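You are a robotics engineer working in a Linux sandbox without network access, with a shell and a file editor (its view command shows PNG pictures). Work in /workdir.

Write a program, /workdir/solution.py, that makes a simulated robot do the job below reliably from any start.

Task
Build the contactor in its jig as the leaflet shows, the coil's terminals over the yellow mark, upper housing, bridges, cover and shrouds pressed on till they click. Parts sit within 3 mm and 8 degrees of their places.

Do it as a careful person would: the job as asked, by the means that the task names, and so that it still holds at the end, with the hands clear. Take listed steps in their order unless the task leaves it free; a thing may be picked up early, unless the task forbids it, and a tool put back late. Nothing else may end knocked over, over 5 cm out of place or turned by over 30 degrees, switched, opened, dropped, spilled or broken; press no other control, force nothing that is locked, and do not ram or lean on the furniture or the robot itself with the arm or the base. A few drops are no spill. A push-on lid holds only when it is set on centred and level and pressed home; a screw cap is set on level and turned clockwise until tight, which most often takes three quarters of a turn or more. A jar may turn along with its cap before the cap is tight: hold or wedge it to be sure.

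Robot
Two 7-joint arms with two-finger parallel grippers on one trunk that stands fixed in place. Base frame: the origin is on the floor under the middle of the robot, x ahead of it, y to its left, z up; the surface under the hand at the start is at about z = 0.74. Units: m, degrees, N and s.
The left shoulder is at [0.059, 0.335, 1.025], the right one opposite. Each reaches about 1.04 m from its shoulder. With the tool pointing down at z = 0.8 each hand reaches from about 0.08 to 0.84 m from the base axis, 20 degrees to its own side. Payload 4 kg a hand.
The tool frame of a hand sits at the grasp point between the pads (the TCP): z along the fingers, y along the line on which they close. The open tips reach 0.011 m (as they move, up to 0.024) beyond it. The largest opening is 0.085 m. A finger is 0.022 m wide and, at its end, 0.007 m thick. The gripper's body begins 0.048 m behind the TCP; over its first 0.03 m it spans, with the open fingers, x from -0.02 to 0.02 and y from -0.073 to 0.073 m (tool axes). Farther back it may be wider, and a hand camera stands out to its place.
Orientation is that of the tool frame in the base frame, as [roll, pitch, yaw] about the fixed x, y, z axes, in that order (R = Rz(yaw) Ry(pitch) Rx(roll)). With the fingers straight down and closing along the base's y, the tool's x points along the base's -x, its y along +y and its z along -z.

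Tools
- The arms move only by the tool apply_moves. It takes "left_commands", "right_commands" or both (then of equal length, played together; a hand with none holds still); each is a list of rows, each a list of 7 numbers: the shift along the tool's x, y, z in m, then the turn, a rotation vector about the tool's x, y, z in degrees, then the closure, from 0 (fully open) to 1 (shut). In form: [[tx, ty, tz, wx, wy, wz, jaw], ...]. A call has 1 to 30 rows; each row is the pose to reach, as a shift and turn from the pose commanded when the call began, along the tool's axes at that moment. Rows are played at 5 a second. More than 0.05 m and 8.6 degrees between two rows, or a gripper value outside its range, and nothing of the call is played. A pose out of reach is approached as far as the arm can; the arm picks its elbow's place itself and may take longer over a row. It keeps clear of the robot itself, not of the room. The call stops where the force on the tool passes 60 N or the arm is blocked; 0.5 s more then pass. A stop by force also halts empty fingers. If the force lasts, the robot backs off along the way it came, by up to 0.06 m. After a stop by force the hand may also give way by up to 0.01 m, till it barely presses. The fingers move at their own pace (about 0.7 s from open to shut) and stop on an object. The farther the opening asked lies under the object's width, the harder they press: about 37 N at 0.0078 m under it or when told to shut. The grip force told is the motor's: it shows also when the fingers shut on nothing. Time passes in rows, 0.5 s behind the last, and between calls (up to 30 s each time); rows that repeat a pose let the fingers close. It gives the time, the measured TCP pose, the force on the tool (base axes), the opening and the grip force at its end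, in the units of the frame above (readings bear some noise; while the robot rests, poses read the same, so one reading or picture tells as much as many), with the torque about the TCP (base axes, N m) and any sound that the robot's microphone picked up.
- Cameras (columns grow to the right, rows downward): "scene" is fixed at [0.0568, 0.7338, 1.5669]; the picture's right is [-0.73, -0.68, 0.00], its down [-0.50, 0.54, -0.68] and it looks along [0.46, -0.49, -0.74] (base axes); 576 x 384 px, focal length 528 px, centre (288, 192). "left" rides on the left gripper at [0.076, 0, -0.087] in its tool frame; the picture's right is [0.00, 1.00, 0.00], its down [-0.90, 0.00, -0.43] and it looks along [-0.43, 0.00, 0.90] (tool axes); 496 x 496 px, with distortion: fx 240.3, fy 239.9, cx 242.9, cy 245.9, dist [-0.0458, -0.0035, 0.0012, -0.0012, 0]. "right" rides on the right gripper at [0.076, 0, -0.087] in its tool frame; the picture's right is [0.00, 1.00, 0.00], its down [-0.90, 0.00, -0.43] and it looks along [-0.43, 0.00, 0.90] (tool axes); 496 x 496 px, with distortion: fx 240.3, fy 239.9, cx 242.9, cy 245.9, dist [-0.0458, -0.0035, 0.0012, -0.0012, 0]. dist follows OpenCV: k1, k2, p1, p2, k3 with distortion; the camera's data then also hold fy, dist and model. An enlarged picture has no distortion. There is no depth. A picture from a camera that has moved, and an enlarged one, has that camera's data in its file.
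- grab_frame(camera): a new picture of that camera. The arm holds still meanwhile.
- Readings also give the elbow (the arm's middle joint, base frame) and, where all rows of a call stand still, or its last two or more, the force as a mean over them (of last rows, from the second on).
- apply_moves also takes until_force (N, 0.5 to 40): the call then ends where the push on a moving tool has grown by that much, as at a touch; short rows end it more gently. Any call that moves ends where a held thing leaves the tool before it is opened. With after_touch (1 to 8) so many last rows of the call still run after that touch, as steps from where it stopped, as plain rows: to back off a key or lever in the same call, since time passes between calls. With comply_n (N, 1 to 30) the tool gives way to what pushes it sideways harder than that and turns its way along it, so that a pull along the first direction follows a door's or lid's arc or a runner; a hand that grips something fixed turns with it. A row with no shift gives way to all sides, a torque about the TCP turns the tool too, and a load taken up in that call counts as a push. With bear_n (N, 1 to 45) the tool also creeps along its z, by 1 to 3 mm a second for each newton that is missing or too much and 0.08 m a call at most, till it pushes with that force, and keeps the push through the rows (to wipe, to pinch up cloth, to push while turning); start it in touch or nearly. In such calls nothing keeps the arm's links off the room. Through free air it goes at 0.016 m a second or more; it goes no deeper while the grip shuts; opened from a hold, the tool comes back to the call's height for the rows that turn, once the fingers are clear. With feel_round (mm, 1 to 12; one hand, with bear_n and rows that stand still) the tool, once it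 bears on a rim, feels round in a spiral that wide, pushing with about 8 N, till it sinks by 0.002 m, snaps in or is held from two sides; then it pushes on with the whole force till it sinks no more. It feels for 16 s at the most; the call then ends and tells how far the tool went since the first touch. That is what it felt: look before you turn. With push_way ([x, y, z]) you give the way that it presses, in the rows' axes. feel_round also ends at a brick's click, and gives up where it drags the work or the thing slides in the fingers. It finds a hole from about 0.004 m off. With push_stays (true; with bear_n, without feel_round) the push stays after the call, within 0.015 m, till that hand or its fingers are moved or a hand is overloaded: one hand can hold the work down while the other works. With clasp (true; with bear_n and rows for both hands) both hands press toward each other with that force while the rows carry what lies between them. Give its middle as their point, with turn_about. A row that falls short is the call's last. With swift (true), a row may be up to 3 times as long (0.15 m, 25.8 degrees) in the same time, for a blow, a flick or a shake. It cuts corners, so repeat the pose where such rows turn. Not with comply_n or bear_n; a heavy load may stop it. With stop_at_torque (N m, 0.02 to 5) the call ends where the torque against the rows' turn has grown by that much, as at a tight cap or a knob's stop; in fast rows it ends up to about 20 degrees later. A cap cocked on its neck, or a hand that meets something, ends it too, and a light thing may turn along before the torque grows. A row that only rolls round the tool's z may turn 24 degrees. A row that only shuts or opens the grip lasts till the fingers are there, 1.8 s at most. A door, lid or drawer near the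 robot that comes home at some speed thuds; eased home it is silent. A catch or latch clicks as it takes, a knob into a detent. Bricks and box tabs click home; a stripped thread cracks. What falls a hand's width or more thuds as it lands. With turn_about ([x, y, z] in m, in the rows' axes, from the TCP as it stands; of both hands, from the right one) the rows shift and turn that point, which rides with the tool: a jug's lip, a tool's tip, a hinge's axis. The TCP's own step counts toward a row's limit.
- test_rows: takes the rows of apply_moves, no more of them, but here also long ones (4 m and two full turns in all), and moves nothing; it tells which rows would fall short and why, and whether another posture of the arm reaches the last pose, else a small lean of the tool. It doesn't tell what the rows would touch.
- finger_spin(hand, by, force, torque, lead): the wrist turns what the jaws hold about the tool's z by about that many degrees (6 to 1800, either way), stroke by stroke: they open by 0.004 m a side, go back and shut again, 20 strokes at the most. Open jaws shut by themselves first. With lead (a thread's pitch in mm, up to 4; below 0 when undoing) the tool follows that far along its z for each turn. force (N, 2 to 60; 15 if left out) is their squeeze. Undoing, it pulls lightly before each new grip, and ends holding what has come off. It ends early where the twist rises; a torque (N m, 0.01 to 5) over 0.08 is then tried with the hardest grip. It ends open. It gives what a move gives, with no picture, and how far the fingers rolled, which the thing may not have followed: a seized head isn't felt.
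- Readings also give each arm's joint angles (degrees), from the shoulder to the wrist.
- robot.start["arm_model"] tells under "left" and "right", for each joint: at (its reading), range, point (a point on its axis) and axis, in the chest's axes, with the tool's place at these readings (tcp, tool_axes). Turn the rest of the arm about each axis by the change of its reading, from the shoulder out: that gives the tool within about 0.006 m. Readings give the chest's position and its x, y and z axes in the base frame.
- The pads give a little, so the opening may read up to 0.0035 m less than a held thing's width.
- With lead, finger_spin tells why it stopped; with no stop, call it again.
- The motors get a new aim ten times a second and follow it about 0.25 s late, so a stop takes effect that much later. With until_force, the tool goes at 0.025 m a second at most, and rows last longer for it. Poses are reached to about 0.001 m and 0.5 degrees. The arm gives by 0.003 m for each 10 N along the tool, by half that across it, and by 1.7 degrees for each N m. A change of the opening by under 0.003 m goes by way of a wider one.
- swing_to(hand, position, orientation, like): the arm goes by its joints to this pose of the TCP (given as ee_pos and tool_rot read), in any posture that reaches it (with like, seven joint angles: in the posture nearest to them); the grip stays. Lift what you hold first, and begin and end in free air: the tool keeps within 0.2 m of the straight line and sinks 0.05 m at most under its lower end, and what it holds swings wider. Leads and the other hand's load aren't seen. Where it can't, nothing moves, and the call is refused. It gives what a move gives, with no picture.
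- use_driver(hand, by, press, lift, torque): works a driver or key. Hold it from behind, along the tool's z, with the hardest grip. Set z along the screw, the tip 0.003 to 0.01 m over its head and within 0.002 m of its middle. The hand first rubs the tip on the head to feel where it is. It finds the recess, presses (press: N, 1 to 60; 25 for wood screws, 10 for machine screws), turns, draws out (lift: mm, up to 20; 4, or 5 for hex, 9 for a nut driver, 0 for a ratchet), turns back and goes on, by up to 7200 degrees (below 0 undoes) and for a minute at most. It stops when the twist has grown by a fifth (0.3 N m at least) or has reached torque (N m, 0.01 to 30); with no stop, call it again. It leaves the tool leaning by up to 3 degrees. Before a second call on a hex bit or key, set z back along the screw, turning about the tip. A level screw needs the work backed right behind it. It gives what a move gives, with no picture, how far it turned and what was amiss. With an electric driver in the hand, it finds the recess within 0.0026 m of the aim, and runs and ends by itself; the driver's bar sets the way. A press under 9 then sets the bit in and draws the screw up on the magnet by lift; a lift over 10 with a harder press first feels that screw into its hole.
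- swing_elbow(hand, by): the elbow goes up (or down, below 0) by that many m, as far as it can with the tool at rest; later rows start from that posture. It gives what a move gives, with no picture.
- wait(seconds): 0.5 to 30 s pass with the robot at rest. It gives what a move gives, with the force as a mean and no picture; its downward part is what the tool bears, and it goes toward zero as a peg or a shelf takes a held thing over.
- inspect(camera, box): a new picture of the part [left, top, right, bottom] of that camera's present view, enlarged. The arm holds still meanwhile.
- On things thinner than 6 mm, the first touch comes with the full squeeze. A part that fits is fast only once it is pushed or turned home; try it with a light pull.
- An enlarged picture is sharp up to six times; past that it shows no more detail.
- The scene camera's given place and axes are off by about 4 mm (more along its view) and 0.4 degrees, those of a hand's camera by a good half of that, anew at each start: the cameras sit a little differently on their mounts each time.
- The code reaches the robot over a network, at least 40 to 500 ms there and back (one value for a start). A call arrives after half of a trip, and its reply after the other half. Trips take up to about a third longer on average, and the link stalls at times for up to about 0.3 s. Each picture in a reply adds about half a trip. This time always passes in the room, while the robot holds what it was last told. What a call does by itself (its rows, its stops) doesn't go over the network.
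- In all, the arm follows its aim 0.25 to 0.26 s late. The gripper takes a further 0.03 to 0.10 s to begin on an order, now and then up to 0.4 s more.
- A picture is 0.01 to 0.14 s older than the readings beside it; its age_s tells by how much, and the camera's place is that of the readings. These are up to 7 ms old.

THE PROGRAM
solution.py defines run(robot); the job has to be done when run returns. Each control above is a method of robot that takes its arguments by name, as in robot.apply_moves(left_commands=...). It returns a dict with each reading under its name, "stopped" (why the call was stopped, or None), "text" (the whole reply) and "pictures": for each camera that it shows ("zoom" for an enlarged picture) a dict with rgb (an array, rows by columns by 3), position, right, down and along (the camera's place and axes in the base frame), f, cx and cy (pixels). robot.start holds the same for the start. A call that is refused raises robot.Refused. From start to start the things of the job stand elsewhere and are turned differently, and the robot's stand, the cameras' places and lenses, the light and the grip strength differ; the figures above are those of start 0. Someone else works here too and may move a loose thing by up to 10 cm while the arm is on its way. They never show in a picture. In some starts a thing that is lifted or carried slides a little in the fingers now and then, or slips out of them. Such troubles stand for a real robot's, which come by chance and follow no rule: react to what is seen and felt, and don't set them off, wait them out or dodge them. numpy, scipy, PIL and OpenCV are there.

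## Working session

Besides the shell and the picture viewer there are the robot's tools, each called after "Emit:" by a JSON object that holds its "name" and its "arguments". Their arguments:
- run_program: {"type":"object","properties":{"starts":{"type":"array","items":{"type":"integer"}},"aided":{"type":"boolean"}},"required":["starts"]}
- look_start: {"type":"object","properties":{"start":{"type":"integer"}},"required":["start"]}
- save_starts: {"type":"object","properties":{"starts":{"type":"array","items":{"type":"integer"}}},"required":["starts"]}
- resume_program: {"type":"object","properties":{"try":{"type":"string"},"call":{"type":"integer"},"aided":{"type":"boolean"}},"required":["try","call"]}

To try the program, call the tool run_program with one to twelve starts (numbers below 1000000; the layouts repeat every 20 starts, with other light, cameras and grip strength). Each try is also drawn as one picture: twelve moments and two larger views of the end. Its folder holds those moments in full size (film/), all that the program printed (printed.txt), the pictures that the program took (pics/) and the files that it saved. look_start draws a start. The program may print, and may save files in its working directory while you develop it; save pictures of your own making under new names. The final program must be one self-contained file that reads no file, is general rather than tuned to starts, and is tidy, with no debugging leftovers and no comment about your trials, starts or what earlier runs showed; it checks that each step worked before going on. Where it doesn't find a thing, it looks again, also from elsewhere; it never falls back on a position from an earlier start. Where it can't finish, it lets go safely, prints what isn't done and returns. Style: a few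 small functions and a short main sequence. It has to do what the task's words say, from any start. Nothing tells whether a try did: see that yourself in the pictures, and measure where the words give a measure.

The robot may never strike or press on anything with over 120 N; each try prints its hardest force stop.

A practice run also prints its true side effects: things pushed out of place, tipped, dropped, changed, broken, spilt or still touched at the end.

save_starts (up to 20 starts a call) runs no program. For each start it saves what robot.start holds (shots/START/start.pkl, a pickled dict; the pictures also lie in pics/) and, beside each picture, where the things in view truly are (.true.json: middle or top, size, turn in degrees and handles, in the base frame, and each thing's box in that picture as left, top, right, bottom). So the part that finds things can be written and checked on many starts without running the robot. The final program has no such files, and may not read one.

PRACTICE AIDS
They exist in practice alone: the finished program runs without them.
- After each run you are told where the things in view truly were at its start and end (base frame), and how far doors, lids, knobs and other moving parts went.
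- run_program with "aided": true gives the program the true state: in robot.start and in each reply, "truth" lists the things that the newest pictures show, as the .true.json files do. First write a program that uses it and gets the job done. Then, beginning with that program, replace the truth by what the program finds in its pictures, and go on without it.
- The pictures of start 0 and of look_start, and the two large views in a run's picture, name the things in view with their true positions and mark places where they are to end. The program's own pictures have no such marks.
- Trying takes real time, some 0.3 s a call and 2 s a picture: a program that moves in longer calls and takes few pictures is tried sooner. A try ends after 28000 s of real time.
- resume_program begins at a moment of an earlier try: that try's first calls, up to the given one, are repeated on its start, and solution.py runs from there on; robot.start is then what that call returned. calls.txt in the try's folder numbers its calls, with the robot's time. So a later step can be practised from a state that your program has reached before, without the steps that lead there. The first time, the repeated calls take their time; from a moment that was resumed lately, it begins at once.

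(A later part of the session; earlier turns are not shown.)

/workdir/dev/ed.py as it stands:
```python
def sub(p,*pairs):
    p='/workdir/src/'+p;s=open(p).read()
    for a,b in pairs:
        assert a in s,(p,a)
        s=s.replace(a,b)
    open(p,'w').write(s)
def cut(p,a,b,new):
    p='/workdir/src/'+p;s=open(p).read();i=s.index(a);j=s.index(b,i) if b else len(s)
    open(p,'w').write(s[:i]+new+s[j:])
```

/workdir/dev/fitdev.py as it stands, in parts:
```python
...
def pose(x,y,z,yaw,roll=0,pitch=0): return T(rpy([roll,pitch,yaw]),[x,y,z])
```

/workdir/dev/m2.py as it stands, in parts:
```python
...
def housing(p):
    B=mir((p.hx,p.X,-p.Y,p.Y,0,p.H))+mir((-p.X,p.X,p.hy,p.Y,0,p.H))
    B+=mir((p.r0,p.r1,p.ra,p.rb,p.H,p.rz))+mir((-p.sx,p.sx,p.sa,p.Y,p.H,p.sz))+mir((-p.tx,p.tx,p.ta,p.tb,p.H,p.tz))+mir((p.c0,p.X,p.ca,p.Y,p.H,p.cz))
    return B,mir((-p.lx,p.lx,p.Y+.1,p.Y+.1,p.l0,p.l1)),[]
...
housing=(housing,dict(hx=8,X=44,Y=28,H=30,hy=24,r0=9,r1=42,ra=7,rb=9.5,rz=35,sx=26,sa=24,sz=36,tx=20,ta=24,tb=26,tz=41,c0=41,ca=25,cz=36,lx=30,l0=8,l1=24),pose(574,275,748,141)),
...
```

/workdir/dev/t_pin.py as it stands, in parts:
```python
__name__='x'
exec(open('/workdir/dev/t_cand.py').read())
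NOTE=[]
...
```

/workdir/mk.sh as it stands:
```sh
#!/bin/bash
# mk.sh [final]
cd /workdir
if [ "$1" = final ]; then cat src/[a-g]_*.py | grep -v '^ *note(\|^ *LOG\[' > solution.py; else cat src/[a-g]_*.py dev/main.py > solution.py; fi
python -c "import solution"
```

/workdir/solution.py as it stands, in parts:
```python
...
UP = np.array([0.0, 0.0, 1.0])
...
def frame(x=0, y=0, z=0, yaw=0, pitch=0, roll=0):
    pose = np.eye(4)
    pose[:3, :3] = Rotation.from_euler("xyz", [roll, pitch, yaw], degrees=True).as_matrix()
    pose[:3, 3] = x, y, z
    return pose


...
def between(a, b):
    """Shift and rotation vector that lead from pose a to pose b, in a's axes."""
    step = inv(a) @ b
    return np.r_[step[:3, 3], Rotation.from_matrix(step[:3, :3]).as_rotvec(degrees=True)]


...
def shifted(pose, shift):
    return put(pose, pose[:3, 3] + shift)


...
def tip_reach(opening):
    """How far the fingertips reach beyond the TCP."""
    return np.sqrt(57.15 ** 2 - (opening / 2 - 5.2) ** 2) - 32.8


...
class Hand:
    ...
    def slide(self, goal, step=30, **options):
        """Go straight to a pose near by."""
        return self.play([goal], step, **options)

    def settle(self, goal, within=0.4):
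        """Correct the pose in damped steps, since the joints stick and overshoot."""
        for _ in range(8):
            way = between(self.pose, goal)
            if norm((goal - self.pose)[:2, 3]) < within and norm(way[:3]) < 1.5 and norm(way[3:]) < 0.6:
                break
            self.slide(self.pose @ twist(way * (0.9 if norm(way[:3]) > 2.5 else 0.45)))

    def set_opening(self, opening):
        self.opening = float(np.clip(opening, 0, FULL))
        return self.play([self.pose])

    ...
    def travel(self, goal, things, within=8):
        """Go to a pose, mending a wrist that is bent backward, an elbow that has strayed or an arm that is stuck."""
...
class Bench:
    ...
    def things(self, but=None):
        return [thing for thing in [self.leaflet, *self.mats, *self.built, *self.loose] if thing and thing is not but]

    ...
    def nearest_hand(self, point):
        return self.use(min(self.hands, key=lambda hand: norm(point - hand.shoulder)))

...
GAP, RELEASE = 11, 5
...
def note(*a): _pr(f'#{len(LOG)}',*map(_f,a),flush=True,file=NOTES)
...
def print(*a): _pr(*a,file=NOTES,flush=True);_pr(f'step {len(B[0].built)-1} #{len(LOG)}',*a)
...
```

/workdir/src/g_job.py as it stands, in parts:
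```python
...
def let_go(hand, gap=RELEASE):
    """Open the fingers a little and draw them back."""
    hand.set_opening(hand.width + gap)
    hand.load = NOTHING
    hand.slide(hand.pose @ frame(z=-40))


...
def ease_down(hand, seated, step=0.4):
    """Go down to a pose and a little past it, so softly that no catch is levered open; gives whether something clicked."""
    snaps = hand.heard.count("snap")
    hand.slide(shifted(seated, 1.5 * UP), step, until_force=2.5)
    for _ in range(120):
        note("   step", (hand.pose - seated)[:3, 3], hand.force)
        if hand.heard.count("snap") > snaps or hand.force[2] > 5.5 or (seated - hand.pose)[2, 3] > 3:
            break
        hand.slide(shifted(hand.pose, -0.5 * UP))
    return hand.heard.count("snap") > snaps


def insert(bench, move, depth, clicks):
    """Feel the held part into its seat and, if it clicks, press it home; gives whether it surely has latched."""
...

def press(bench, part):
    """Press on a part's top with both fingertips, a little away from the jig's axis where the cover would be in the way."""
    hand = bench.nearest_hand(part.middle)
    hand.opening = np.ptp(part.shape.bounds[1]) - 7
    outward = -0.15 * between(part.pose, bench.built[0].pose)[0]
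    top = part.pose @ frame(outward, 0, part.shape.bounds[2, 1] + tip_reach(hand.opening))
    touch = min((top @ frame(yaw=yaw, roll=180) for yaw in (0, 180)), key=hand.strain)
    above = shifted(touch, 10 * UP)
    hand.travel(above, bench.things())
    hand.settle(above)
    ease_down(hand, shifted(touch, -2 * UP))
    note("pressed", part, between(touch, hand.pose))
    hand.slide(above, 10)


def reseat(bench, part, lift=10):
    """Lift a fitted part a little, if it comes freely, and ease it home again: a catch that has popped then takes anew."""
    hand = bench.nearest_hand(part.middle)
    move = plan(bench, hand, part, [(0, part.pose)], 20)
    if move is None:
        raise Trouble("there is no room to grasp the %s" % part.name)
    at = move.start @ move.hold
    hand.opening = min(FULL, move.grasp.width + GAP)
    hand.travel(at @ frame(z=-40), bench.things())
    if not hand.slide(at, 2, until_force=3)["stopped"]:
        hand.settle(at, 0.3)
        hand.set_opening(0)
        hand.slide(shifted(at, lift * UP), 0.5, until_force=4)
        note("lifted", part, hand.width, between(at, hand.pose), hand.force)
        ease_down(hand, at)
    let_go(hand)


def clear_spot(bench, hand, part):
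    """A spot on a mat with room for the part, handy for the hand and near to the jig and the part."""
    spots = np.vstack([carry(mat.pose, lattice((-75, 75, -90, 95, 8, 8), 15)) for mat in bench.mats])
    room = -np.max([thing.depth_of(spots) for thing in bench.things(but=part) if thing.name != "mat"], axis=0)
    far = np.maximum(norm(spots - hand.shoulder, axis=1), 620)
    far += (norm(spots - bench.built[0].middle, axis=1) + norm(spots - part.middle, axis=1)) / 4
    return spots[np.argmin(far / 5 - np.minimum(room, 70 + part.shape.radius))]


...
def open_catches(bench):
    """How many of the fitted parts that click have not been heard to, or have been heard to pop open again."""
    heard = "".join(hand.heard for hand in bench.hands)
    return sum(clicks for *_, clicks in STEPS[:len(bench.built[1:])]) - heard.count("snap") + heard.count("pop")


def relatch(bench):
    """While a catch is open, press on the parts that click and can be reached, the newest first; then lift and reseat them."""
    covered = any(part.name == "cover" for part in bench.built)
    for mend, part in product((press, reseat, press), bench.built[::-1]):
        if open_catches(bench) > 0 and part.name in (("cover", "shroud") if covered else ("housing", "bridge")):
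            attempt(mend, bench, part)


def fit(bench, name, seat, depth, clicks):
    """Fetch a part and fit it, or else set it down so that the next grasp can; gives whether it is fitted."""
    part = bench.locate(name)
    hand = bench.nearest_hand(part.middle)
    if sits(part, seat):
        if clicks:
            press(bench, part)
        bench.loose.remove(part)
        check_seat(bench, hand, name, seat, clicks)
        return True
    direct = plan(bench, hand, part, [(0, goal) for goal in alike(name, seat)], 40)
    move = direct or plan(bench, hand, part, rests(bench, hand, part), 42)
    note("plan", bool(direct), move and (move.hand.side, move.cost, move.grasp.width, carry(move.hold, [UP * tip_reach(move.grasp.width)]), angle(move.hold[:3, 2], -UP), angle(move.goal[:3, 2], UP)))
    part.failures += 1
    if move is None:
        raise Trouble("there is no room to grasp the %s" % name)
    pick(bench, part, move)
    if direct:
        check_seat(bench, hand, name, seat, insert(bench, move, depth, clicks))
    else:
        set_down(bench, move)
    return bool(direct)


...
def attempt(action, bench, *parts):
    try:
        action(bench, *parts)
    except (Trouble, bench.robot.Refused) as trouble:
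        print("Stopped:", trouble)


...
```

```bash
cd /workdir; python - <<'E'
import sys; sys.path.insert(0,'dev')
from ed import *
sub('g_job.py',('step, until_force=2.5)\n    for _ in range(120):\n        note("   step", (hand.pose - seated)[:3, 3], hand.force)\n','step, until_force=min(6 * step, 5))\n    for _ in range(120):\n        note("   step", (hand.pose - seated)[:3, 3], hand.force)\n'))
cut('g_job.py','def press(','def clear_spot','''def hover(bench, part, tips, opening):
    """Bring a hand over a fitted part; gives the hand, and its pose with the fingertips at a place in the part's axes."""
    hand = bench.nearest_hand(part.middle)
    hand.opening = opening
    at = min((part.pose @ frame(*tips + UP * tip_reach(opening), yaw, roll=180) for yaw in (0, 180)), key=hand.strain)
    above = shifted(at, UP * (part.shape.bounds[2, 1] - tips[2] + 10))
    hand.travel(above, bench.things())
    hand.settle(above)
    return hand, at


def press(bench, part):
    """Press on a part's top with both fingertips, a little away from the jig's axis where the cover would be in the way."""
    outward = -0.15 * between(part.pose, bench.built[0].pose)[0]
    hand, at = hover(bench, part, (outward, 0, part.shape.bounds[2, 1]), np.ptp(part.shape.bounds[1]) - 7)
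    ease_down(hand, shifted(at, -2 * UP))
    note("pressed", part, between(at, hand.pose))
    hand.settle(shifted(at, 12 * UP), 3)


def reseat(bench, part, lift=4):
    """Take the housing by its sides, lift it off its catch and ease it home again."""
    hand, at = hover(bench, part, (0, 0, 26), np.ptp(part.shape.bounds[1]) + GAP)
    if not hand.slide(at, 2, until_force=3)["stopped"]:
        hand.settle(at, 0.3)
        hand.set_opening(0)
        hand.slide(shifted(at, lift * UP), 0.4, until_force=4)
        note("lifted", part, hand.width, between(at, hand.pose), hand.force)
        ease_down(hand, at)
    let_go(hand, GAP)


''')
cut('g_job.py','def relatch','def fit(','''def relatch(bench):
    """While a catch is open, press on the parts that click and can be reached, the newest first; then reseat the housing."""
    covered = any(part.name == "cover" for part in bench.built)
    for mend, names in (press, ("cover", "shroud") if covered else ("housing", "bridge")), (reseat, ("housing",)):
        for part in bench.built[::-1]:
            if part.name in names and open_catches(bench) > 0:
                attempt(mend, bench, part)


''')
E
sed -i 's/^    above = shifted(at, UP \* (part.shape.bounds\[2, 1\] - tips\[2\] + 10))/    above = shifted(at, UP * (10 + 1.5 * (part.shape.bounds[2, 1] - tips[2]) ** 1.15))/' src/g_job.py; python - <<'E'
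import sys; sys.path.insert(0,'/workdir/dev')
from ed import *
sub('g_job.py',('''def hover(bench, part, tips, opening):
    """Bring a hand over a fitted part; gives the hand, and its pose with the fingertips at a place in the part's axes."""''','''def hover(bench, part, tips, opening, height):
    """Bring a hand to a height over a place for its fingertips, in a fitted part's axes; gives the hand and that pose."""'''),
('''    above = shifted(at, UP * (10 + 1.5 * (part.shape.bounds[2, 1] - tips[2]) ** 1.15))
    hand.travel(above, bench.things())
    hand.settle(above)
''','''    hand.travel(shifted(at, height * UP), bench.things())
    hand.settle(shifted(at, height * UP))
'''),('np.ptp(part.shape.bounds[1]) - 7)\n    ease','np.ptp(part.shape.bounds[1]) - 7, 10)\n    ease'),('+ GAP)\n    if not hand.slide(at, 2','+ GAP, 45)\n    if not hand.slide(at, 2'))
E
cat > /tmp/ov.py <<'E'
def hard(bench,part,force):
    outward = -0.15 * between(part.pose, bench.built[0].pose)[0]
    hand, at = hover(bench, part, (outward, 0, part.shape.bounds[2, 1]), np.ptp(part.shape.bounds[1]) - 7, 10)
    hand.slide(shifted(at,-4*UP), 0.5, until_force=2.5);rec=[];n=len(hand.heard)
    for k in range(36):
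        hand.slide(shifted(hand.pose,-0.5*UP));rec.append(round(hand.force[2],1))
        if hand.force[2]>force or 'pop' in hand.heard[n:]: break
    note('hard',part.name,rec,hand.heard[n:])
    hand.settle(shifted(at, 12 * UP), 3)
def shove(bench,part,lift,force):
    hand, at = hover(bench, part, (0, 0, 26), np.ptp(part.shape.bounds[1]) + GAP, 45)
    if not hand.slide(at, 2, until_force=3)["stopped"]:
        hand.settle(at, 0.3);hand.set_opening(0)
        if lift: hand.slide(shifted(at, lift * UP), 0.5, until_force=6)
        note("lifted", lift, hand.width, between(at, hand.pose), hand.force)
        hand.slide(shifted(at,-14*UP),2,until_force=force)
    let_go(hand, GAP)
_build=build
def build(bench):
    _build(bench)
    cover,s1,s2=bench.built[-3:];housing=bench.built[5]
    def state(tag): 
        r=bench.robot.inspect(camera='right',box=[0,0,496,496])
        T=r['truth'];T=T['things'] if isinstance(T,dict) else T
        note('open',tag,open_catches(bench),[(t['name'][-7:],np.array(t['centre'])*1000) for t in T if t['name'].split()[-1] in('housing','cover','shroud','armature')])
    state('built')
    if open_catches(bench)==0: attempt(hard,bench,s1,32)
    state('popped')
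    for f,*a in (reseat,0),(reseat,4),(shove,0,25),(shove,8,25),(shove,30,15):
        if open_catches(bench)==0: break
        attempt(f,bench,housing,*a);state(f.__name__+str(a))
E
./mk.sh; cat /tmp/ov.py >> solution.py; python -c "
import solution as s; print(s.reseat, s.hover); import numpy as np; print(s.frame(*(1,0,26)+s.UP*3, 180, roll=180))"; grep -n "def hover" -A32 src/g_job.py
```

```text
<function reseat at 0x7fb55659eac0> <function hover at 0x7fb55659e980>
[[-1.  0.  0.  1.]
 [ 0.  1.  0.  0.]
 [ 0.  0. -1. 29.]
 [ 0.  0.  0.  1.]]
128:def hover(bench, part, tips, opening, height):
129-    """Bring a hand to a height over a place for its fingertips, in a fitted part's axes; gives the hand and that pose."""
130-    hand = bench.nearest_hand(part.middle)
131-    hand.opening = opening
132-    at = min((part.pose @ frame(*tips + UP * tip_reach(opening), yaw, roll=180) for yaw in (0, 180)), key=hand.strain)
133-    hand.travel(shifted(at, height * UP), bench.things())
134-    hand.settle(shifted(at, height * UP))
135-    return hand, at
136-
137-
138-def press(bench, part):
139-    """Press on a part's top with both fingertips, a little away from the jig's axis where the cover would be in the way."""
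140-    outward = -0.15 * between(part.pose, bench.built[0].pose)[0]
141-    hand, at = hover(bench, part, (outward, 0, part.shape.bounds[2, 1]), np.ptp(part.shape.bounds[1]) - 7, 10)
142-    ease_down(hand, shifted(at, -2 * UP))
143-    note("pressed", part, between(at, hand.pose))
144-    hand.settle(shifted(at, 12 * UP), 3)
145-
146-
147-def reseat(bench, part, lift=4):
148-    """Take the housing by its sides, lift it off its catch and ease it home again."""
149-    hand, at = hover(bench, part, (0, 0, 26), np.ptp(part.shape.bounds[1]) + GAP, 45)
150-    if not hand.slide(at, 2, until_force=3)["stopped"]:
151-        hand.settle(at, 0.3)
152-        hand.set_opening(0)
153-        hand.slide(shifted(at, lift * UP), 0.4, until_force=4)
154-        note("lifted", part, hand.width, between(at, hand.pose), hand.force)
155-        ease_down(hand, at)
156-    let_go(hand, GAP)
157-
158-
159-def clear_spot(bench, hand, part):
160-    """A spot on a mat with room for the part, handy for the hand and near to the jig and the part."""
```

Emit:
{"name": "run_program", "arguments": {"starts": [5,9,10,12,14,16], "aided": true}}

```text
start 5: the program ran to its end; ended at 1912 s after 1048 calls; force stops 0; side effects: none; picture: runs/032_start5/film.png
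truly, at the start (base frame, m): magnet core middle [0.687, 0.152, 0.763], turned 165.0 degrees; blue bobbin middle [0.446, 0.006, 0.756], turned 52.0 degrees; return spring middle [0.603, 0.231, 0.754], turned 104.0 degrees; red armature middle [0.463, 0.36, 0.774], turned 59.0 degrees; fixed contact middle [0.588, -0.344, 0.755], turned -150.0 degrees; fixed contact middle [0.447, -0.072, 0.747], turned 72.0 degrees; fixed contact middle [0.483, -0.321, 0.755], turned 157.0 degrees; fixed contact middle [0.42, 0.078, 0.747], turned -3.0 degrees; fixed contact middle [0.704, -0.196, 0.749], turned 22.0 degrees; fixed contact middle [0.385, -0.441, 0.747], turned -70.0 degrees; upper housing middle [0.713, 0.059, 0.76], turned 104.0 degrees; contact bridge middle [0.46, 0.088, 0.747], turned 98.0 degrees; contact bridge middle [0.61, -0.218, 0.755], turned 109.0 degrees; contact bridge middle [0.635, -0.155, 0.751], turned -91.0 degrees; arc cover middle [0.687, 0.28, 0.759], turned 125.0 degrees; terminal shroud middle [0.673, -0.247, 0.759], turned 101.0 degrees
truly, at the end (base frame, m): magnet core middle [0.59, -0.025, 0.77], turned 90.0 degrees; blue bobbin middle [0.589, -0.025, 0.781], turned -90.0 degrees; return spring middle [0.591, -0.026, 0.801], turned -25.0 degrees; red armature middle [0.59, -0.025, 0.815], turned 90.0 degrees; fixed contact middle [0.608, 0.002, 0.834], turned 90.0 degrees; fixed contact middle [0.573, -0.052, 0.834], turned -92.0 degrees; fixed contact middle [0.607, -0.052, 0.834], turned -90.0 degrees; fixed contact middle [0.573, 0.002, 0.834], turned 88.0 degrees; fixed contact middle [0.59, -0.051, 0.834], turned -91.0 degrees; fixed contact middle [0.591, 0.003, 0.834], turned 89.0 degrees; upper housing middle [0.59,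 -0.025, 0.817], turned 89.0 degrees; contact bridge middle [0.573, -0.025, 0.84], turned 90.0 degrees; contact bridge middle [0.607, -0.025, 0.84], turned 90.0 degrees; contact bridge middle [0.59, -0.025, 0.84], turned -89.0 degrees; arc cover middle [0.59, -0.025, 0.843], turned 89.0 degrees; terminal shroud middle [0.59, -0.06, 0.838], turned 89.0 degrees
step 1 #54 Trying again: the bobbin does not go in
step 1 #58 Trying again: the left hand was stopped (stopped in row 15 (left hand): the held thing left the tool; the commanded pose is now the measured one)
step 7 #112 Trying again: the fingers missed the contact
step 9 #129 Trying again: the fingers missed the contact
step 17 #210 The contactor is built.

start 9: the program ran to its end; ended at 1320 s after 749 calls; force stops 0; side effects: none; picture: runs/032_start9/film.png
truly, at the start (base frame, m): magnet core middle [0.407, 0.371, 0.763], turned 32.0 degrees; blue bobbin middle [0.616, 0.297, 0.761], turned -106.0 degrees; return spring middle [0.543, 0.141, 0.746], turned 113.0 degrees; red armature middle [0.331, 0.372, 0.774], turned -29.0 degrees; fixed contact middle [0.407, -0.328, 0.755], turned -107.0 degrees; fixed contact middle [0.287, -0.163, 0.747], turned -123.0 degrees; fixed contact middle [0.555, -0.321, 0.755], turned -168.0 degrees; fixed contact middle [0.445, -0.221, 0.755], turned -151.0 degrees; fixed contact middle [0.419, -0.463, 0.747], turned 94.0 degrees; fixed contact middle [0.499, -0.108, 0.753], turned 33.0 degrees; upper housing middle [0.306, 0.223, 0.767], turned -108.0 degrees; contact bridge middle [0.495, 0.139, 0.747], turned -79.0 degrees; contact bridge middle [0.61, -0.35, 0.748], turned 97.0 degrees; contact bridge middle [0.644, -0.27, 0.747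], turned -72.0 degrees; arc cover middle [0.583, 0.46, 0.751], turned 94.0 degrees; terminal shroud middle [0.28, -0.278, 0.751], turned 79.0 degrees
truly, at the end (base frame, m): magnet core middle [0.491, 0.025, 0.77], turned -89.0 degrees; blue bobbin middle [0.489, 0.025, 0.781], turned -89.0 degrees; return spring middle [0.49, 0.025, 0.801], turned 76.0 degrees; red armature middle [0.49, 0.025, 0.815], turned -91.0 degrees; fixed contact middle [0.491, -0.002, 0.834], turned -89.0 degrees; fixed contact middle [0.507, -0.001, 0.834], turned -90.0 degrees; fixed contact middle [0.507, 0.052, 0.834], turned 91.0 degrees; fixed contact middle [0.473, 0.052, 0.834], turned 90.0 degrees; fixed contact middle [0.474, -0.002, 0.834], turned -90.0 degrees; upper housing middle [0.49, 0.025, 0.817], turned -90.0 degrees; contact bridge middle [0.49, 0.025, 0.84], turned -92.0 degrees; contact bridge middle [0.507, 0.025, 0.84], turned 88.0 degrees; contact bridge middle [0.473, 0.025, 0.84], turned -92.0 degrees; arc cover middle [0.49, 0.025, 0.843], turned -89.0 degrees; terminal shroud middle [0.49, 0.061, 0.838], turned 90.0 degrees; terminal shroud middle [0.491, -0.01, 0.838], turned 90.0 degrees
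step 1 #46 Trying again: the bobbin is no longer where it was
step 9 #112 Trying again: the contact has slid in the fingers
step 17 #168 The contactor is built.

start 10: the program ran to its end; ended at 1262 s after 887 calls; force stops 0; side effects: none; picture: runs/032_start10/film.png
truly, at the start (base frame, m): magnet core middle [0.464, 0.093, 0.755], turned 143.0 degrees; blue bobbin middle [0.631, 0.155, 0.762], turned 64.0 degrees; return spring middle [0.552, 0.28, 0.754], turned 69.0 degrees; red armature middle [0.758, 0.018, 0.766], turned -67.0 degrees; fixed contact middle [0.705, -0.339, 0.755], turned -91.0 degrees; fixed contact middle [0.488, -0.032, 0.747], turned -157.0 degrees; fixed contact middle [0.552, -0.001, 0.747], turned -92.0 degrees; fixed contact middle [0.64, -0.452, 0.747], turned 159.0 degrees; fixed contact middle [0.426, -0.279, 0.747], turned -21.0 degrees; fixed contact middle [0.538, -0.348, 0.755], turned 124.0 degrees; upper housing middle [0.49, 0.222, 0.768], turned 97.0 degrees; contact bridge middle [0.667, -0.086, 0.747], turned 35.0 degrees; contact bridge middle [0.468, -0.207, 0.753], turned -35.0 degrees; contact bridge middle [0.472, -0.333, 0.753], turned 6.0 degrees; arc cover middle [0.757, 0.434, 0.756], turned 85.0 degrees; terminal shroud middle [0.732, -0.112, 0.751], turned -118.0 degrees
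truly, at the end (base frame, m): magnet core middle [0.64, 0.024, 0.77], turned 90.0 degrees; blue bobbin middle [0.639, 0.025, 0.781], turned -90.0 degrees; return spring middle [0.64, 0.026, 0.801], turned -80.0 degrees; red armature middle [0.64, 0.025, 0.815], turned -92.0 degrees; fixed contact middle [0.656, 0.051, 0.834], turned 90.0 degrees; fixed contact middle [0.623, -0.002, 0.834], turned -91.0 degrees; fixed contact middle [0.623, 0.052, 0.834], turned 90.0 degrees; fixed contact middle [0.639, 0.052, 0.834], turned 90.0 degrees; fixed contact middle [0.656, -0.003, 0.834], turned -91.0 degrees; fixed contact middle [0.639, -0.003, 0.834], turned -90.0 degrees; upper housing middle [0.64, 0.025, 0.817], turned 90.0 degrees; contact bridge middle [0.64, 0.025, 0.84], turned -92.0 degrees; contact bridge middle [0.623, 0.025, 0.84], turned 88.0 degrees; contact bridge middle [0.657, 0.024, 0.84], turned 89.0 degrees; arc cover middle [0.64, 0.025, 0.843], turned 90.0 degrees; terminal shroud middle [0.639, -0.011, 0.838], turned -91.0 degrees
step 5 #76 Trying again: the contact has slid in the fingers
step 7 #100 Trying again: the contact does not sit in its place
step 17 #171 The contactor is built.

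start 12: the program ran to its end; ended at 1070 s after 791 calls; force stops 0; side effects: none; picture: runs/032_start12/film.png
truly, at the start (base frame, m): magnet core middle [0.532, 0.503, 0.763], turned -124.0 degrees; blue bobbin middle [0.439, 0.438, 0.756], turned -9.0 degrees; return spring middle [0.418, 0.121, 0.746], turned -109.0 degrees; red armature middle [0.517, 0.065, 0.766], turned -81.0 degrees; fixed contact middle [0.486, 0.217, 0.747], turned -154.0 degrees; fixed contact middle [0.578, -0.195, 0.755], turned -54.0 degrees; fixed contact middle [0.594, -0.244, 0.755], turned 33.0 degrees; fixed contact middle [0.48, -0.126, 0.755], turned -62.0 degrees; fixed contact middle [0.455, -0.07, 0.751], turned -14.0 degrees; fixed contact middle [0.741, -0.222, 0.755], turned -65.0 degrees; upper housing middle [0.732, 0.342, 0.768], turned -29.0 degrees; contact bridge middle [0.686, 0.003, 0.751], turned -98.0 degrees; contact bridge middle [0.686, -0.189, 0.755], turned 142.0 degrees; contact bridge middle [0.694, -0.251, 0.755], turned 157.0 degrees; arc cover middle [0.606, 0.401, 0.759], turned 3.0 degrees; terminal shroud middle [0.519, -0.313, 0.751], turned 16.0 degrees
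truly, at the end (base frame, m): magnet core middle [0.641, 0.126, 0.77], turned -89.0 degrees; blue bobbin middle [0.639, 0.125, 0.781], turned -89.0 degrees; return spring middle [0.64, 0.125, 0.801], turned -93.0 degrees; red armature middle [0.641, 0.126, 0.815], turned -90.0 degrees; fixed contact middle [0.624, 0.098, 0.834], turned -90.0 degrees; fixed contact middle [0.657, 0.152, 0.834], turned 90.0 degrees; fixed contact middle [0.641, 0.151, 0.834], turned 90.0 degrees; fixed contact middle [0.657, 0.099, 0.834], turned -90.0 degrees; fixed contact middle [0.624, 0.152, 0.834], turned 90.0 degrees; fixed contact middle [0.641, 0.098, 0.834], turned -89.0 degrees; upper housing middle [0.64, 0.125, 0.817], turned 90.0 degrees; contact bridge middle [0.641, 0.126, 0.84], turned -90.0 degrees; contact bridge middle [0.624, 0.125, 0.84], turned 92.0 degrees; contact bridge middle [0.658, 0.126, 0.84], turned 91.0 degrees; arc cover middle [0.64, 0.125, 0.843], turned 90.0 degrees; terminal shroud middle [0.64, 0.161, 0.838], turned -90.0 degrees
step 17 #156 The contactor is built.

start 14: the program ran to its end; ended at 1522 s after 834 calls; force stops 0; side effects: none; picture: runs/032_start14/film.png
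truly, at the start (base frame, m): magnet core middle [0.496, 0.352, 0.763], turned -60.0 degrees; blue bobbin middle [0.472, 0.215, 0.764], turned -24.0 degrees; return spring middle [0.368, 0.408, 0.75], turned -125.0 degrees; red armature middle [0.619, 0.428, 0.766], turned 159.0 degrees; fixed contact middle [0.419, -0.03, 0.747], turned -60.0 degrees; fixed contact middle [0.553, -0.449, 0.747], turned 17.0 degrees; fixed contact middle [0.437, -0.111, 0.751], turned 68.0 degrees; fixed contact middle [0.663, -0.08, 0.747], turned -2.0 degrees; fixed contact middle [0.345, 0.002, 0.747], turned 64.0 degrees; fixed contact middle [0.508, -0.379, 0.747], turned -179.0 degrees; upper housing middle [0.361, 0.148, 0.765], turned 2.0 degrees; contact bridge middle [0.429, 0.07, 0.747], turned 25.0 degrees; contact bridge middle [0.638, -0.25, 0.755], turned 141.0 degrees; contact bridge middle [0.398, 0.014, 0.747], turned 170.0 degrees; arc cover middle [0.366, 0.33, 0.758], turned -103.0 degrees; terminal shroud middle [0.406, -0.412, 0.751], turned 7.0 degrees
truly, at the end (base frame, m): magnet core middle [0.541, 0.025, 0.77], turned -90.0 degrees; blue bobbin middle [0.54, 0.025, 0.781], turned -90.0 degrees; return spring middle [0.541, 0.026, 0.801], turned 23.0 degrees; red armature middle [0.541, 0.025, 0.815], turned 89.0 degrees; fixed contact middle [0.524, -0.001, 0.834], turned -90.0 degrees; fixed contact middle [0.54, 0.053, 0.834], turned 90.0 degrees; fixed contact middle [0.558, 0.052, 0.834], turned 90.0 degrees; fixed contact middle [0.524, 0.052, 0.834], turned 90.0 degrees; fixed contact middle [0.541, -0.002, 0.834], turned -90.0 degrees; upper housing middle [0.541, 0.026, 0.817], turned -90.0 degrees; contact bridge middle [0.541, 0.025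, 0.84], turned 89.0 degrees; contact bridge middle [0.558, 0.025, 0.84], turned 89.0 degrees; contact bridge middle [0.524, 0.025, 0.84], turned -92.0 degrees; arc cover middle [0.541, 0.026, 0.843], turned -90.0 degrees; terminal shroud middle [0.541, 0.061, 0.838], turned 90.0 degrees; terminal shroud middle [0.541, -0.01, 0.838], turned 90.0 degrees
step 6 #83 Trying again: the contact has slid in the fingers
step 17 #169 The contactor is built.

start 16: the program ran to its end; ended at 1493 s after 951 calls; force stops 0; side effects: none; picture: runs/032_start16/film.png
truly, at the start (base frame, m): magnet core middle [0.484, 0.07, 0.755], turned 171.0 degrees; blue bobbin middle [0.77, 0.374, 0.756], turned 90.0 degrees; return spring middle [0.379, 0.183, 0.746], turned 28.0 degrees; red armature middle [0.614, 0.379, 0.766], turned -55.0 degrees; fixed contact middle [0.388, -0.366, 0.747], turned 142.0 degrees; fixed contact middle [0.652, -0.248, 0.755], turned 79.0 degrees; fixed contact middle [0.73, -0.289, 0.747], turned -94.0 degrees; fixed contact middle [0.461, 0.023, 0.747], turned -54.0 degrees; fixed contact middle [0.389, -0.047, 0.747], turned -128.0 degrees; fixed contact middle [0.697, -0.041, 0.747], turned -54.0 degrees; upper housing middle [0.68, 0.176, 0.768], turned -135.0 degrees; contact bridge middle [0.557, -0.239, 0.755], turned -19.0 degrees; contact bridge middle [0.394, -0.12, 0.747], turned -51.0 degrees; contact bridge middle [0.733, -0.21, 0.747], turned -112.0 degrees; arc cover middle [0.409, 0.322, 0.757], turned -169.0 degrees; terminal shroud middle [0.628, -0.182, 0.755], turned 30.0 degrees
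truly, at the end (base frame, m): magnet core middle [0.59, -0.025, 0.77], turned -90.0 degrees; blue bobbin middle [0.589, -0.026, 0.781], turned -90.0 degrees; return spring middle [0.383, 0.248, 0.746], turned 30.0 degrees; red armature middle [0.614, 0.379, 0.766], turned -55.0 degrees; fixed contact middle [0.388, -0.366, 0.747], turned 142.0 degrees; fixed contact middle [0.652, -0.248, 0.755], turned 79.0 degrees; fixed contact middle [0.73, -0.289, 0.747], turned -94.0 degrees; fixed contact middle [0.461, 0.023, 0.747], turned -54.0 degrees; fixed contact middle [0.389, -0.047, 0.747], turned -128.0 degrees; fixed contact middle [0.697, -0.041, 0.747], turned -54.0 degrees; upper housing middle [0.68, 0.176, 0.768], turned -135.0 degrees; contact bridge middle [0.557, -0.239, 0.755], turned -19.0 degrees; contact bridge middle [0.394, -0.12, 0.747], turned -51.0 degrees; contact bridge middle [0.733, -0.21, 0.747], turned -112.0 degrees; arc cover middle [0.409, 0.322, 0.757], turned -169.0 degrees; terminal shroud middle [0.628, -0.182, 0.755], turned 30.0 degrees
step 0 #41 Trying again: the core has slid in the fingers
step 0 #45 Trying again: the left hand was stopped (stopped in row 11 (left hand): the held thing left the tool; the commanded pose is now the measured one)
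step 2 #91 Trying again: the spring is no longer where it was
step 2 #97 Trying again: the fingers missed the spring
step 2 #133 Trying again: the spring is no longer where it was
step 2 #137 Trying again: the fingers missed the spring
step 2 #171 Trying again: the spring is no longer where it was
step 2 #210 Trying again: there is no room to grasp the spring
step 2 #212 Trying again: there is no room to grasp the spring
step 2 #250 Trying again: the spring is no longer where it was
step 2 #256 Trying again: the fingers missed the spring
step 2 #290 Trying again: the spring is no longer where it was
step 2 #324 Trying again: the spring is no longer where it was
step 2 #330 Trying again: the spring is no longer where it was
step 2 #368 Trying again: the fingers missed the spring
step 2 #408 Trying again: the spring is no longer where it was
step 2 #408 Stopped: the spring could not be fitted
step 2 #408 Not fitted: spring, armature, housing, contact, contact, contact, contact, contact, contact, bridge, bridge, bridge, cover, shroud, shroud
```

```bash
cd /workdir; cat > dev/pat.sh <<'E'
for d in "$@"; do echo $d $(awk '/==/{p=$4; printf " %s", substr(p,1,3)} /down \(/{printf "."} /!.*snap/{printf "+"} /!.*snap.*snap/{printf "+"} /!.*pop/{printf "P"} /pressed /{printf "!"} /Trying again/{printf "T"} /Stopped/{printf "S"} /set down/{printf "d"} /lost/{printf "L"} /search/{printf "?"} /open built/{exit}' $d/notes.txt) $(grep real $d/notes.txt); done
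E
bash dev/pat.sh runs/032*; for d in runs/032*; do echo $d; sed -n '/open built/,$p' $d/notes.txt | grep -v "  step" | cut -c1-200; done
```

```text
runs/032_start10 cor. bob. spr. arm. hou+. conTd. con.... con.T. con. con. con. bri+. bri.+. bri+. cov+. shr+. shr+. #171 real 2443.02 cpu 151.76 MB 932
runs/032_start12 cor. bob. spr. arm. hou.+. con. con. con. con. con. con. bri+. bri+. bri+. cov+. shr+. shr+. #156 real 2112.92 cpu 133.95 MB 624
runs/032_start14 cor. bob. spr. arm. hou+. con. conTdd. con. cond. con.. con. bri+. bri+. bri+. cov+. shr+. shr+. #169 real 2655.70 cpu 154.41 MB 729
runs/032_start16 corTdTL??d. bob. sprT?T??T?T??T???TT??T?T??T??T?T??T??TS #408 real 2586.60 cpu 340.09 MB 488
runs/032_start5 cor. bob.......TdTL?dd. spr. arm. hou+. con. con. conT. con. conTd.. con?. bri+. bri+. bri+. cov+. shr+. shr+. #210 real 3190.22 cpu 192.37 MB 761
runs/032_start9 cor. bobT?d. spr. arm. hou+. con. con. con. con. conTd. con. bri+. bri+. bri+. cov+. shr+. shr+. #168 real 2457.34 cpu 163.63 MB 621
runs/032_start10
#171 open built 0 ((rmature [640.  25. 815.]) (housing [640.  25. 817.]) (c cover [640.  25. 843.]) ( shroud [640. -10. 838.]))
#171 ! 1222.40 pop 
#171 hard shroud (1.20 2.00 3.00 3.70 4.30 4.30 6.20 4.50 5.90 5.80 8.00 7.50 8.70 9.00 9.40 10.40 9.50 11.00 11.00 13.00) pop
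#171 open popped 1 ((rmature [641.  26. 815.]) (housing [640.  25. 816.]) (c cover [640.  25. 843.]) ( shroud [640. -10. 838.]))
#171 ! 1248.20 snap 
#171 lifted <housing 1.00 (639.6 25.0 816.6) yaw -90.0 tilt 0.0> 56.10 [-0.5 -0.1 -1.4  0.2 -0.  -0.2] [2.2 1.5 3.1]
#171 open reseat[0] 0 ((rmature [640.  25. 815.]) (housing [640.  25. 817.]) (c cover [640.  25. 843.]) ( shroud [639. -11. 838.]))
The contactor is built.
#171 real 2443.02 cpu 151.76 MB 932
runs/032_start12
#156 open built 0 ((rmature [641. 125. 815.]) (housing [640. 125. 817.]) (c cover [640. 125. 843.]) ( shroud [640. 160. 838.]))
#156 swung [-1.3  1.2  2.1  0.3  0.1  0.3] 38.50
#156 ! 1037.60 pop 
#156 hard shroud (0.10 1.90 2.70 2.50 3.90 4.10 4.90 6.30 6.90 8.50 8.10 7.80 9.60 8.90 9.80) pop
#156 open popped 1 ((rmature [641. 125. 815.]) (housing [640. 125. 816.]) (c cover [640. 125. 843.]) ( shroud [640. 161. 838.]))
#156 ! 1055.70 snap 
#156 lifted <housing 1.00 (640.3 124.8 816.6) yaw -90.0 tilt 0.0> 56.10 [-0.2  0.  -0.7  0.1 -0.2  0.4] [-1.4 -0.8  2.7]
#156 open reseat[0] 0 ((rmature [641. 126. 815.]) (housing [640. 125. 817.]) (c cover [640. 125. 843.]) ( shroud [640. 161. 838.]))
The contactor is built.
#156 real 2112.92 cpu 133.95 MB 624
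runs/032_start14
#169 open built 0 ((rmature [540.  24. 815.]) (housing [541.  25. 817.]) (c cover [541.  25. 843.]) ( shroud [541.  61. 838.]))
#169 ! 1466.70 pop 
#169 hard shroud (1.80 2.00 1.90 2.70 3.90 3.80 3.80 3.80 7.70 8.60 9.10 10.60 12.00 12.80 13.90 13.50 15.30) pop
#169 ! 1468.30 None stopped in row 1 (right hand): the held thing left the tool; the commanded pose is now the
#169 open popped 1 ((rmature [541.  25. 815.]) (housing [541.  26. 816.]) (c cover [541.  26. 843.]) ( shroud [541.  61. 838.]))
#169 swung [ 1.  -0.3 -1.8  0.1  0.1 -0.1] 51.00
#169 ! 1503.10 snap 
#169 lifted <housing 1.00 (540.9 25.3 816.6) yaw -89.9 tilt 0.0> 56.20 [ 0.2  0.2  0.1 -0.  -0.  -0. ] [-3.1 -0.4  1.8]
#169 open reseat[0] 0 ((rmature [541.  25. 815.]) (housing [541.  26. 817.]) (c cover [541.  26. 843.]) ( shroud [541.  61. 838.]))
#169 swung [ 0.7  2.4  1.9 -0.   0.1 -0.2] 44.30
The contactor is built.
#169 real 2655.70 cpu 154.41 MB 729
runs/032_start16
runs/032_start5
#210 open built 0 ((rmature [590. -25. 815.]) (housing [590. -25. 817.]) (c cover [590. -25. 843.]) ( shroud [590. -60. 838.]))
#210 ! 1858.80 pop 
#210 hard shroud (1.20 2.90 3.40 3.70 4.00 5.80 6.20 6.90 7.30 6.50 8.80 8.70 8.30 9.30 12.60 10.90 12.00) pop
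#210 open popped 1 ((rmature [590. -25. 815.]) (housing [590. -25. 816.]) (c cover [590. -25. 843.]) ( shroud [590. -60. 838.]))
#210 ! 1889.90 snap 
#210 lifted <housing 1.00 (589.8 -24.6 816.6) yaw -90.0 tilt 0.0> 56.20 [-0.1  0.5 -0.3  0.  -0.  -0.1] [ 2.4 -0.6  2.3]
#210 open reseat[0] 0 ((rmature [590. -25. 815.]) (housing [590. -25. 817.]) (c cover [590. -25. 843.]) ( shroud [590. -60. 838.]))
The contactor is built.
#210 real 3190.22 cpu 192.37 MB 761
runs/032_start9
#168 open built 0 ((rmature [490.  25. 815.]) (housing [490.  25. 817.]) (c cover [490.  25. 843.]) ( shroud [490.  61. 838.]))
#168 ! 1271.10 pop 
#168 hard shroud (-0.30 1.20 3.80 3.70 4.50 6.10 6.20 8.00 7.70 9.80 8.50 10.70 10.50 11.10 12.00 14.70 13.70 13.70 14.20) pop
#168 open popped 1 ((rmature [491.  25. 815.]) (housing [490.  26. 816.]) (c cover [490.  26. 843.]) ( shroud [490.  61. 838.]))
#168 swung [ 1.2  0.7  2.3  0.1  0.  -0.1] 40.30
#168 ! 1302.30 snap 
#168 lifted <housing 1.00 (490.2 25.5 816.6) yaw -89.6 tilt 0.0> 56.10 [ 0.2 -0.  -0.1  0.  -0.  -0.1] [-0.9  0.1  0.1]
#168 open reseat[0] 0 ((rmature [490.  25. 815.]) (housing [490.  25. 817.]) (c cover [490.  25. 843.]) ( shroud [490.  61. 838.]))
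The contactor is built.
#168 real 2457.34 cpu 163.63 MB 621
```

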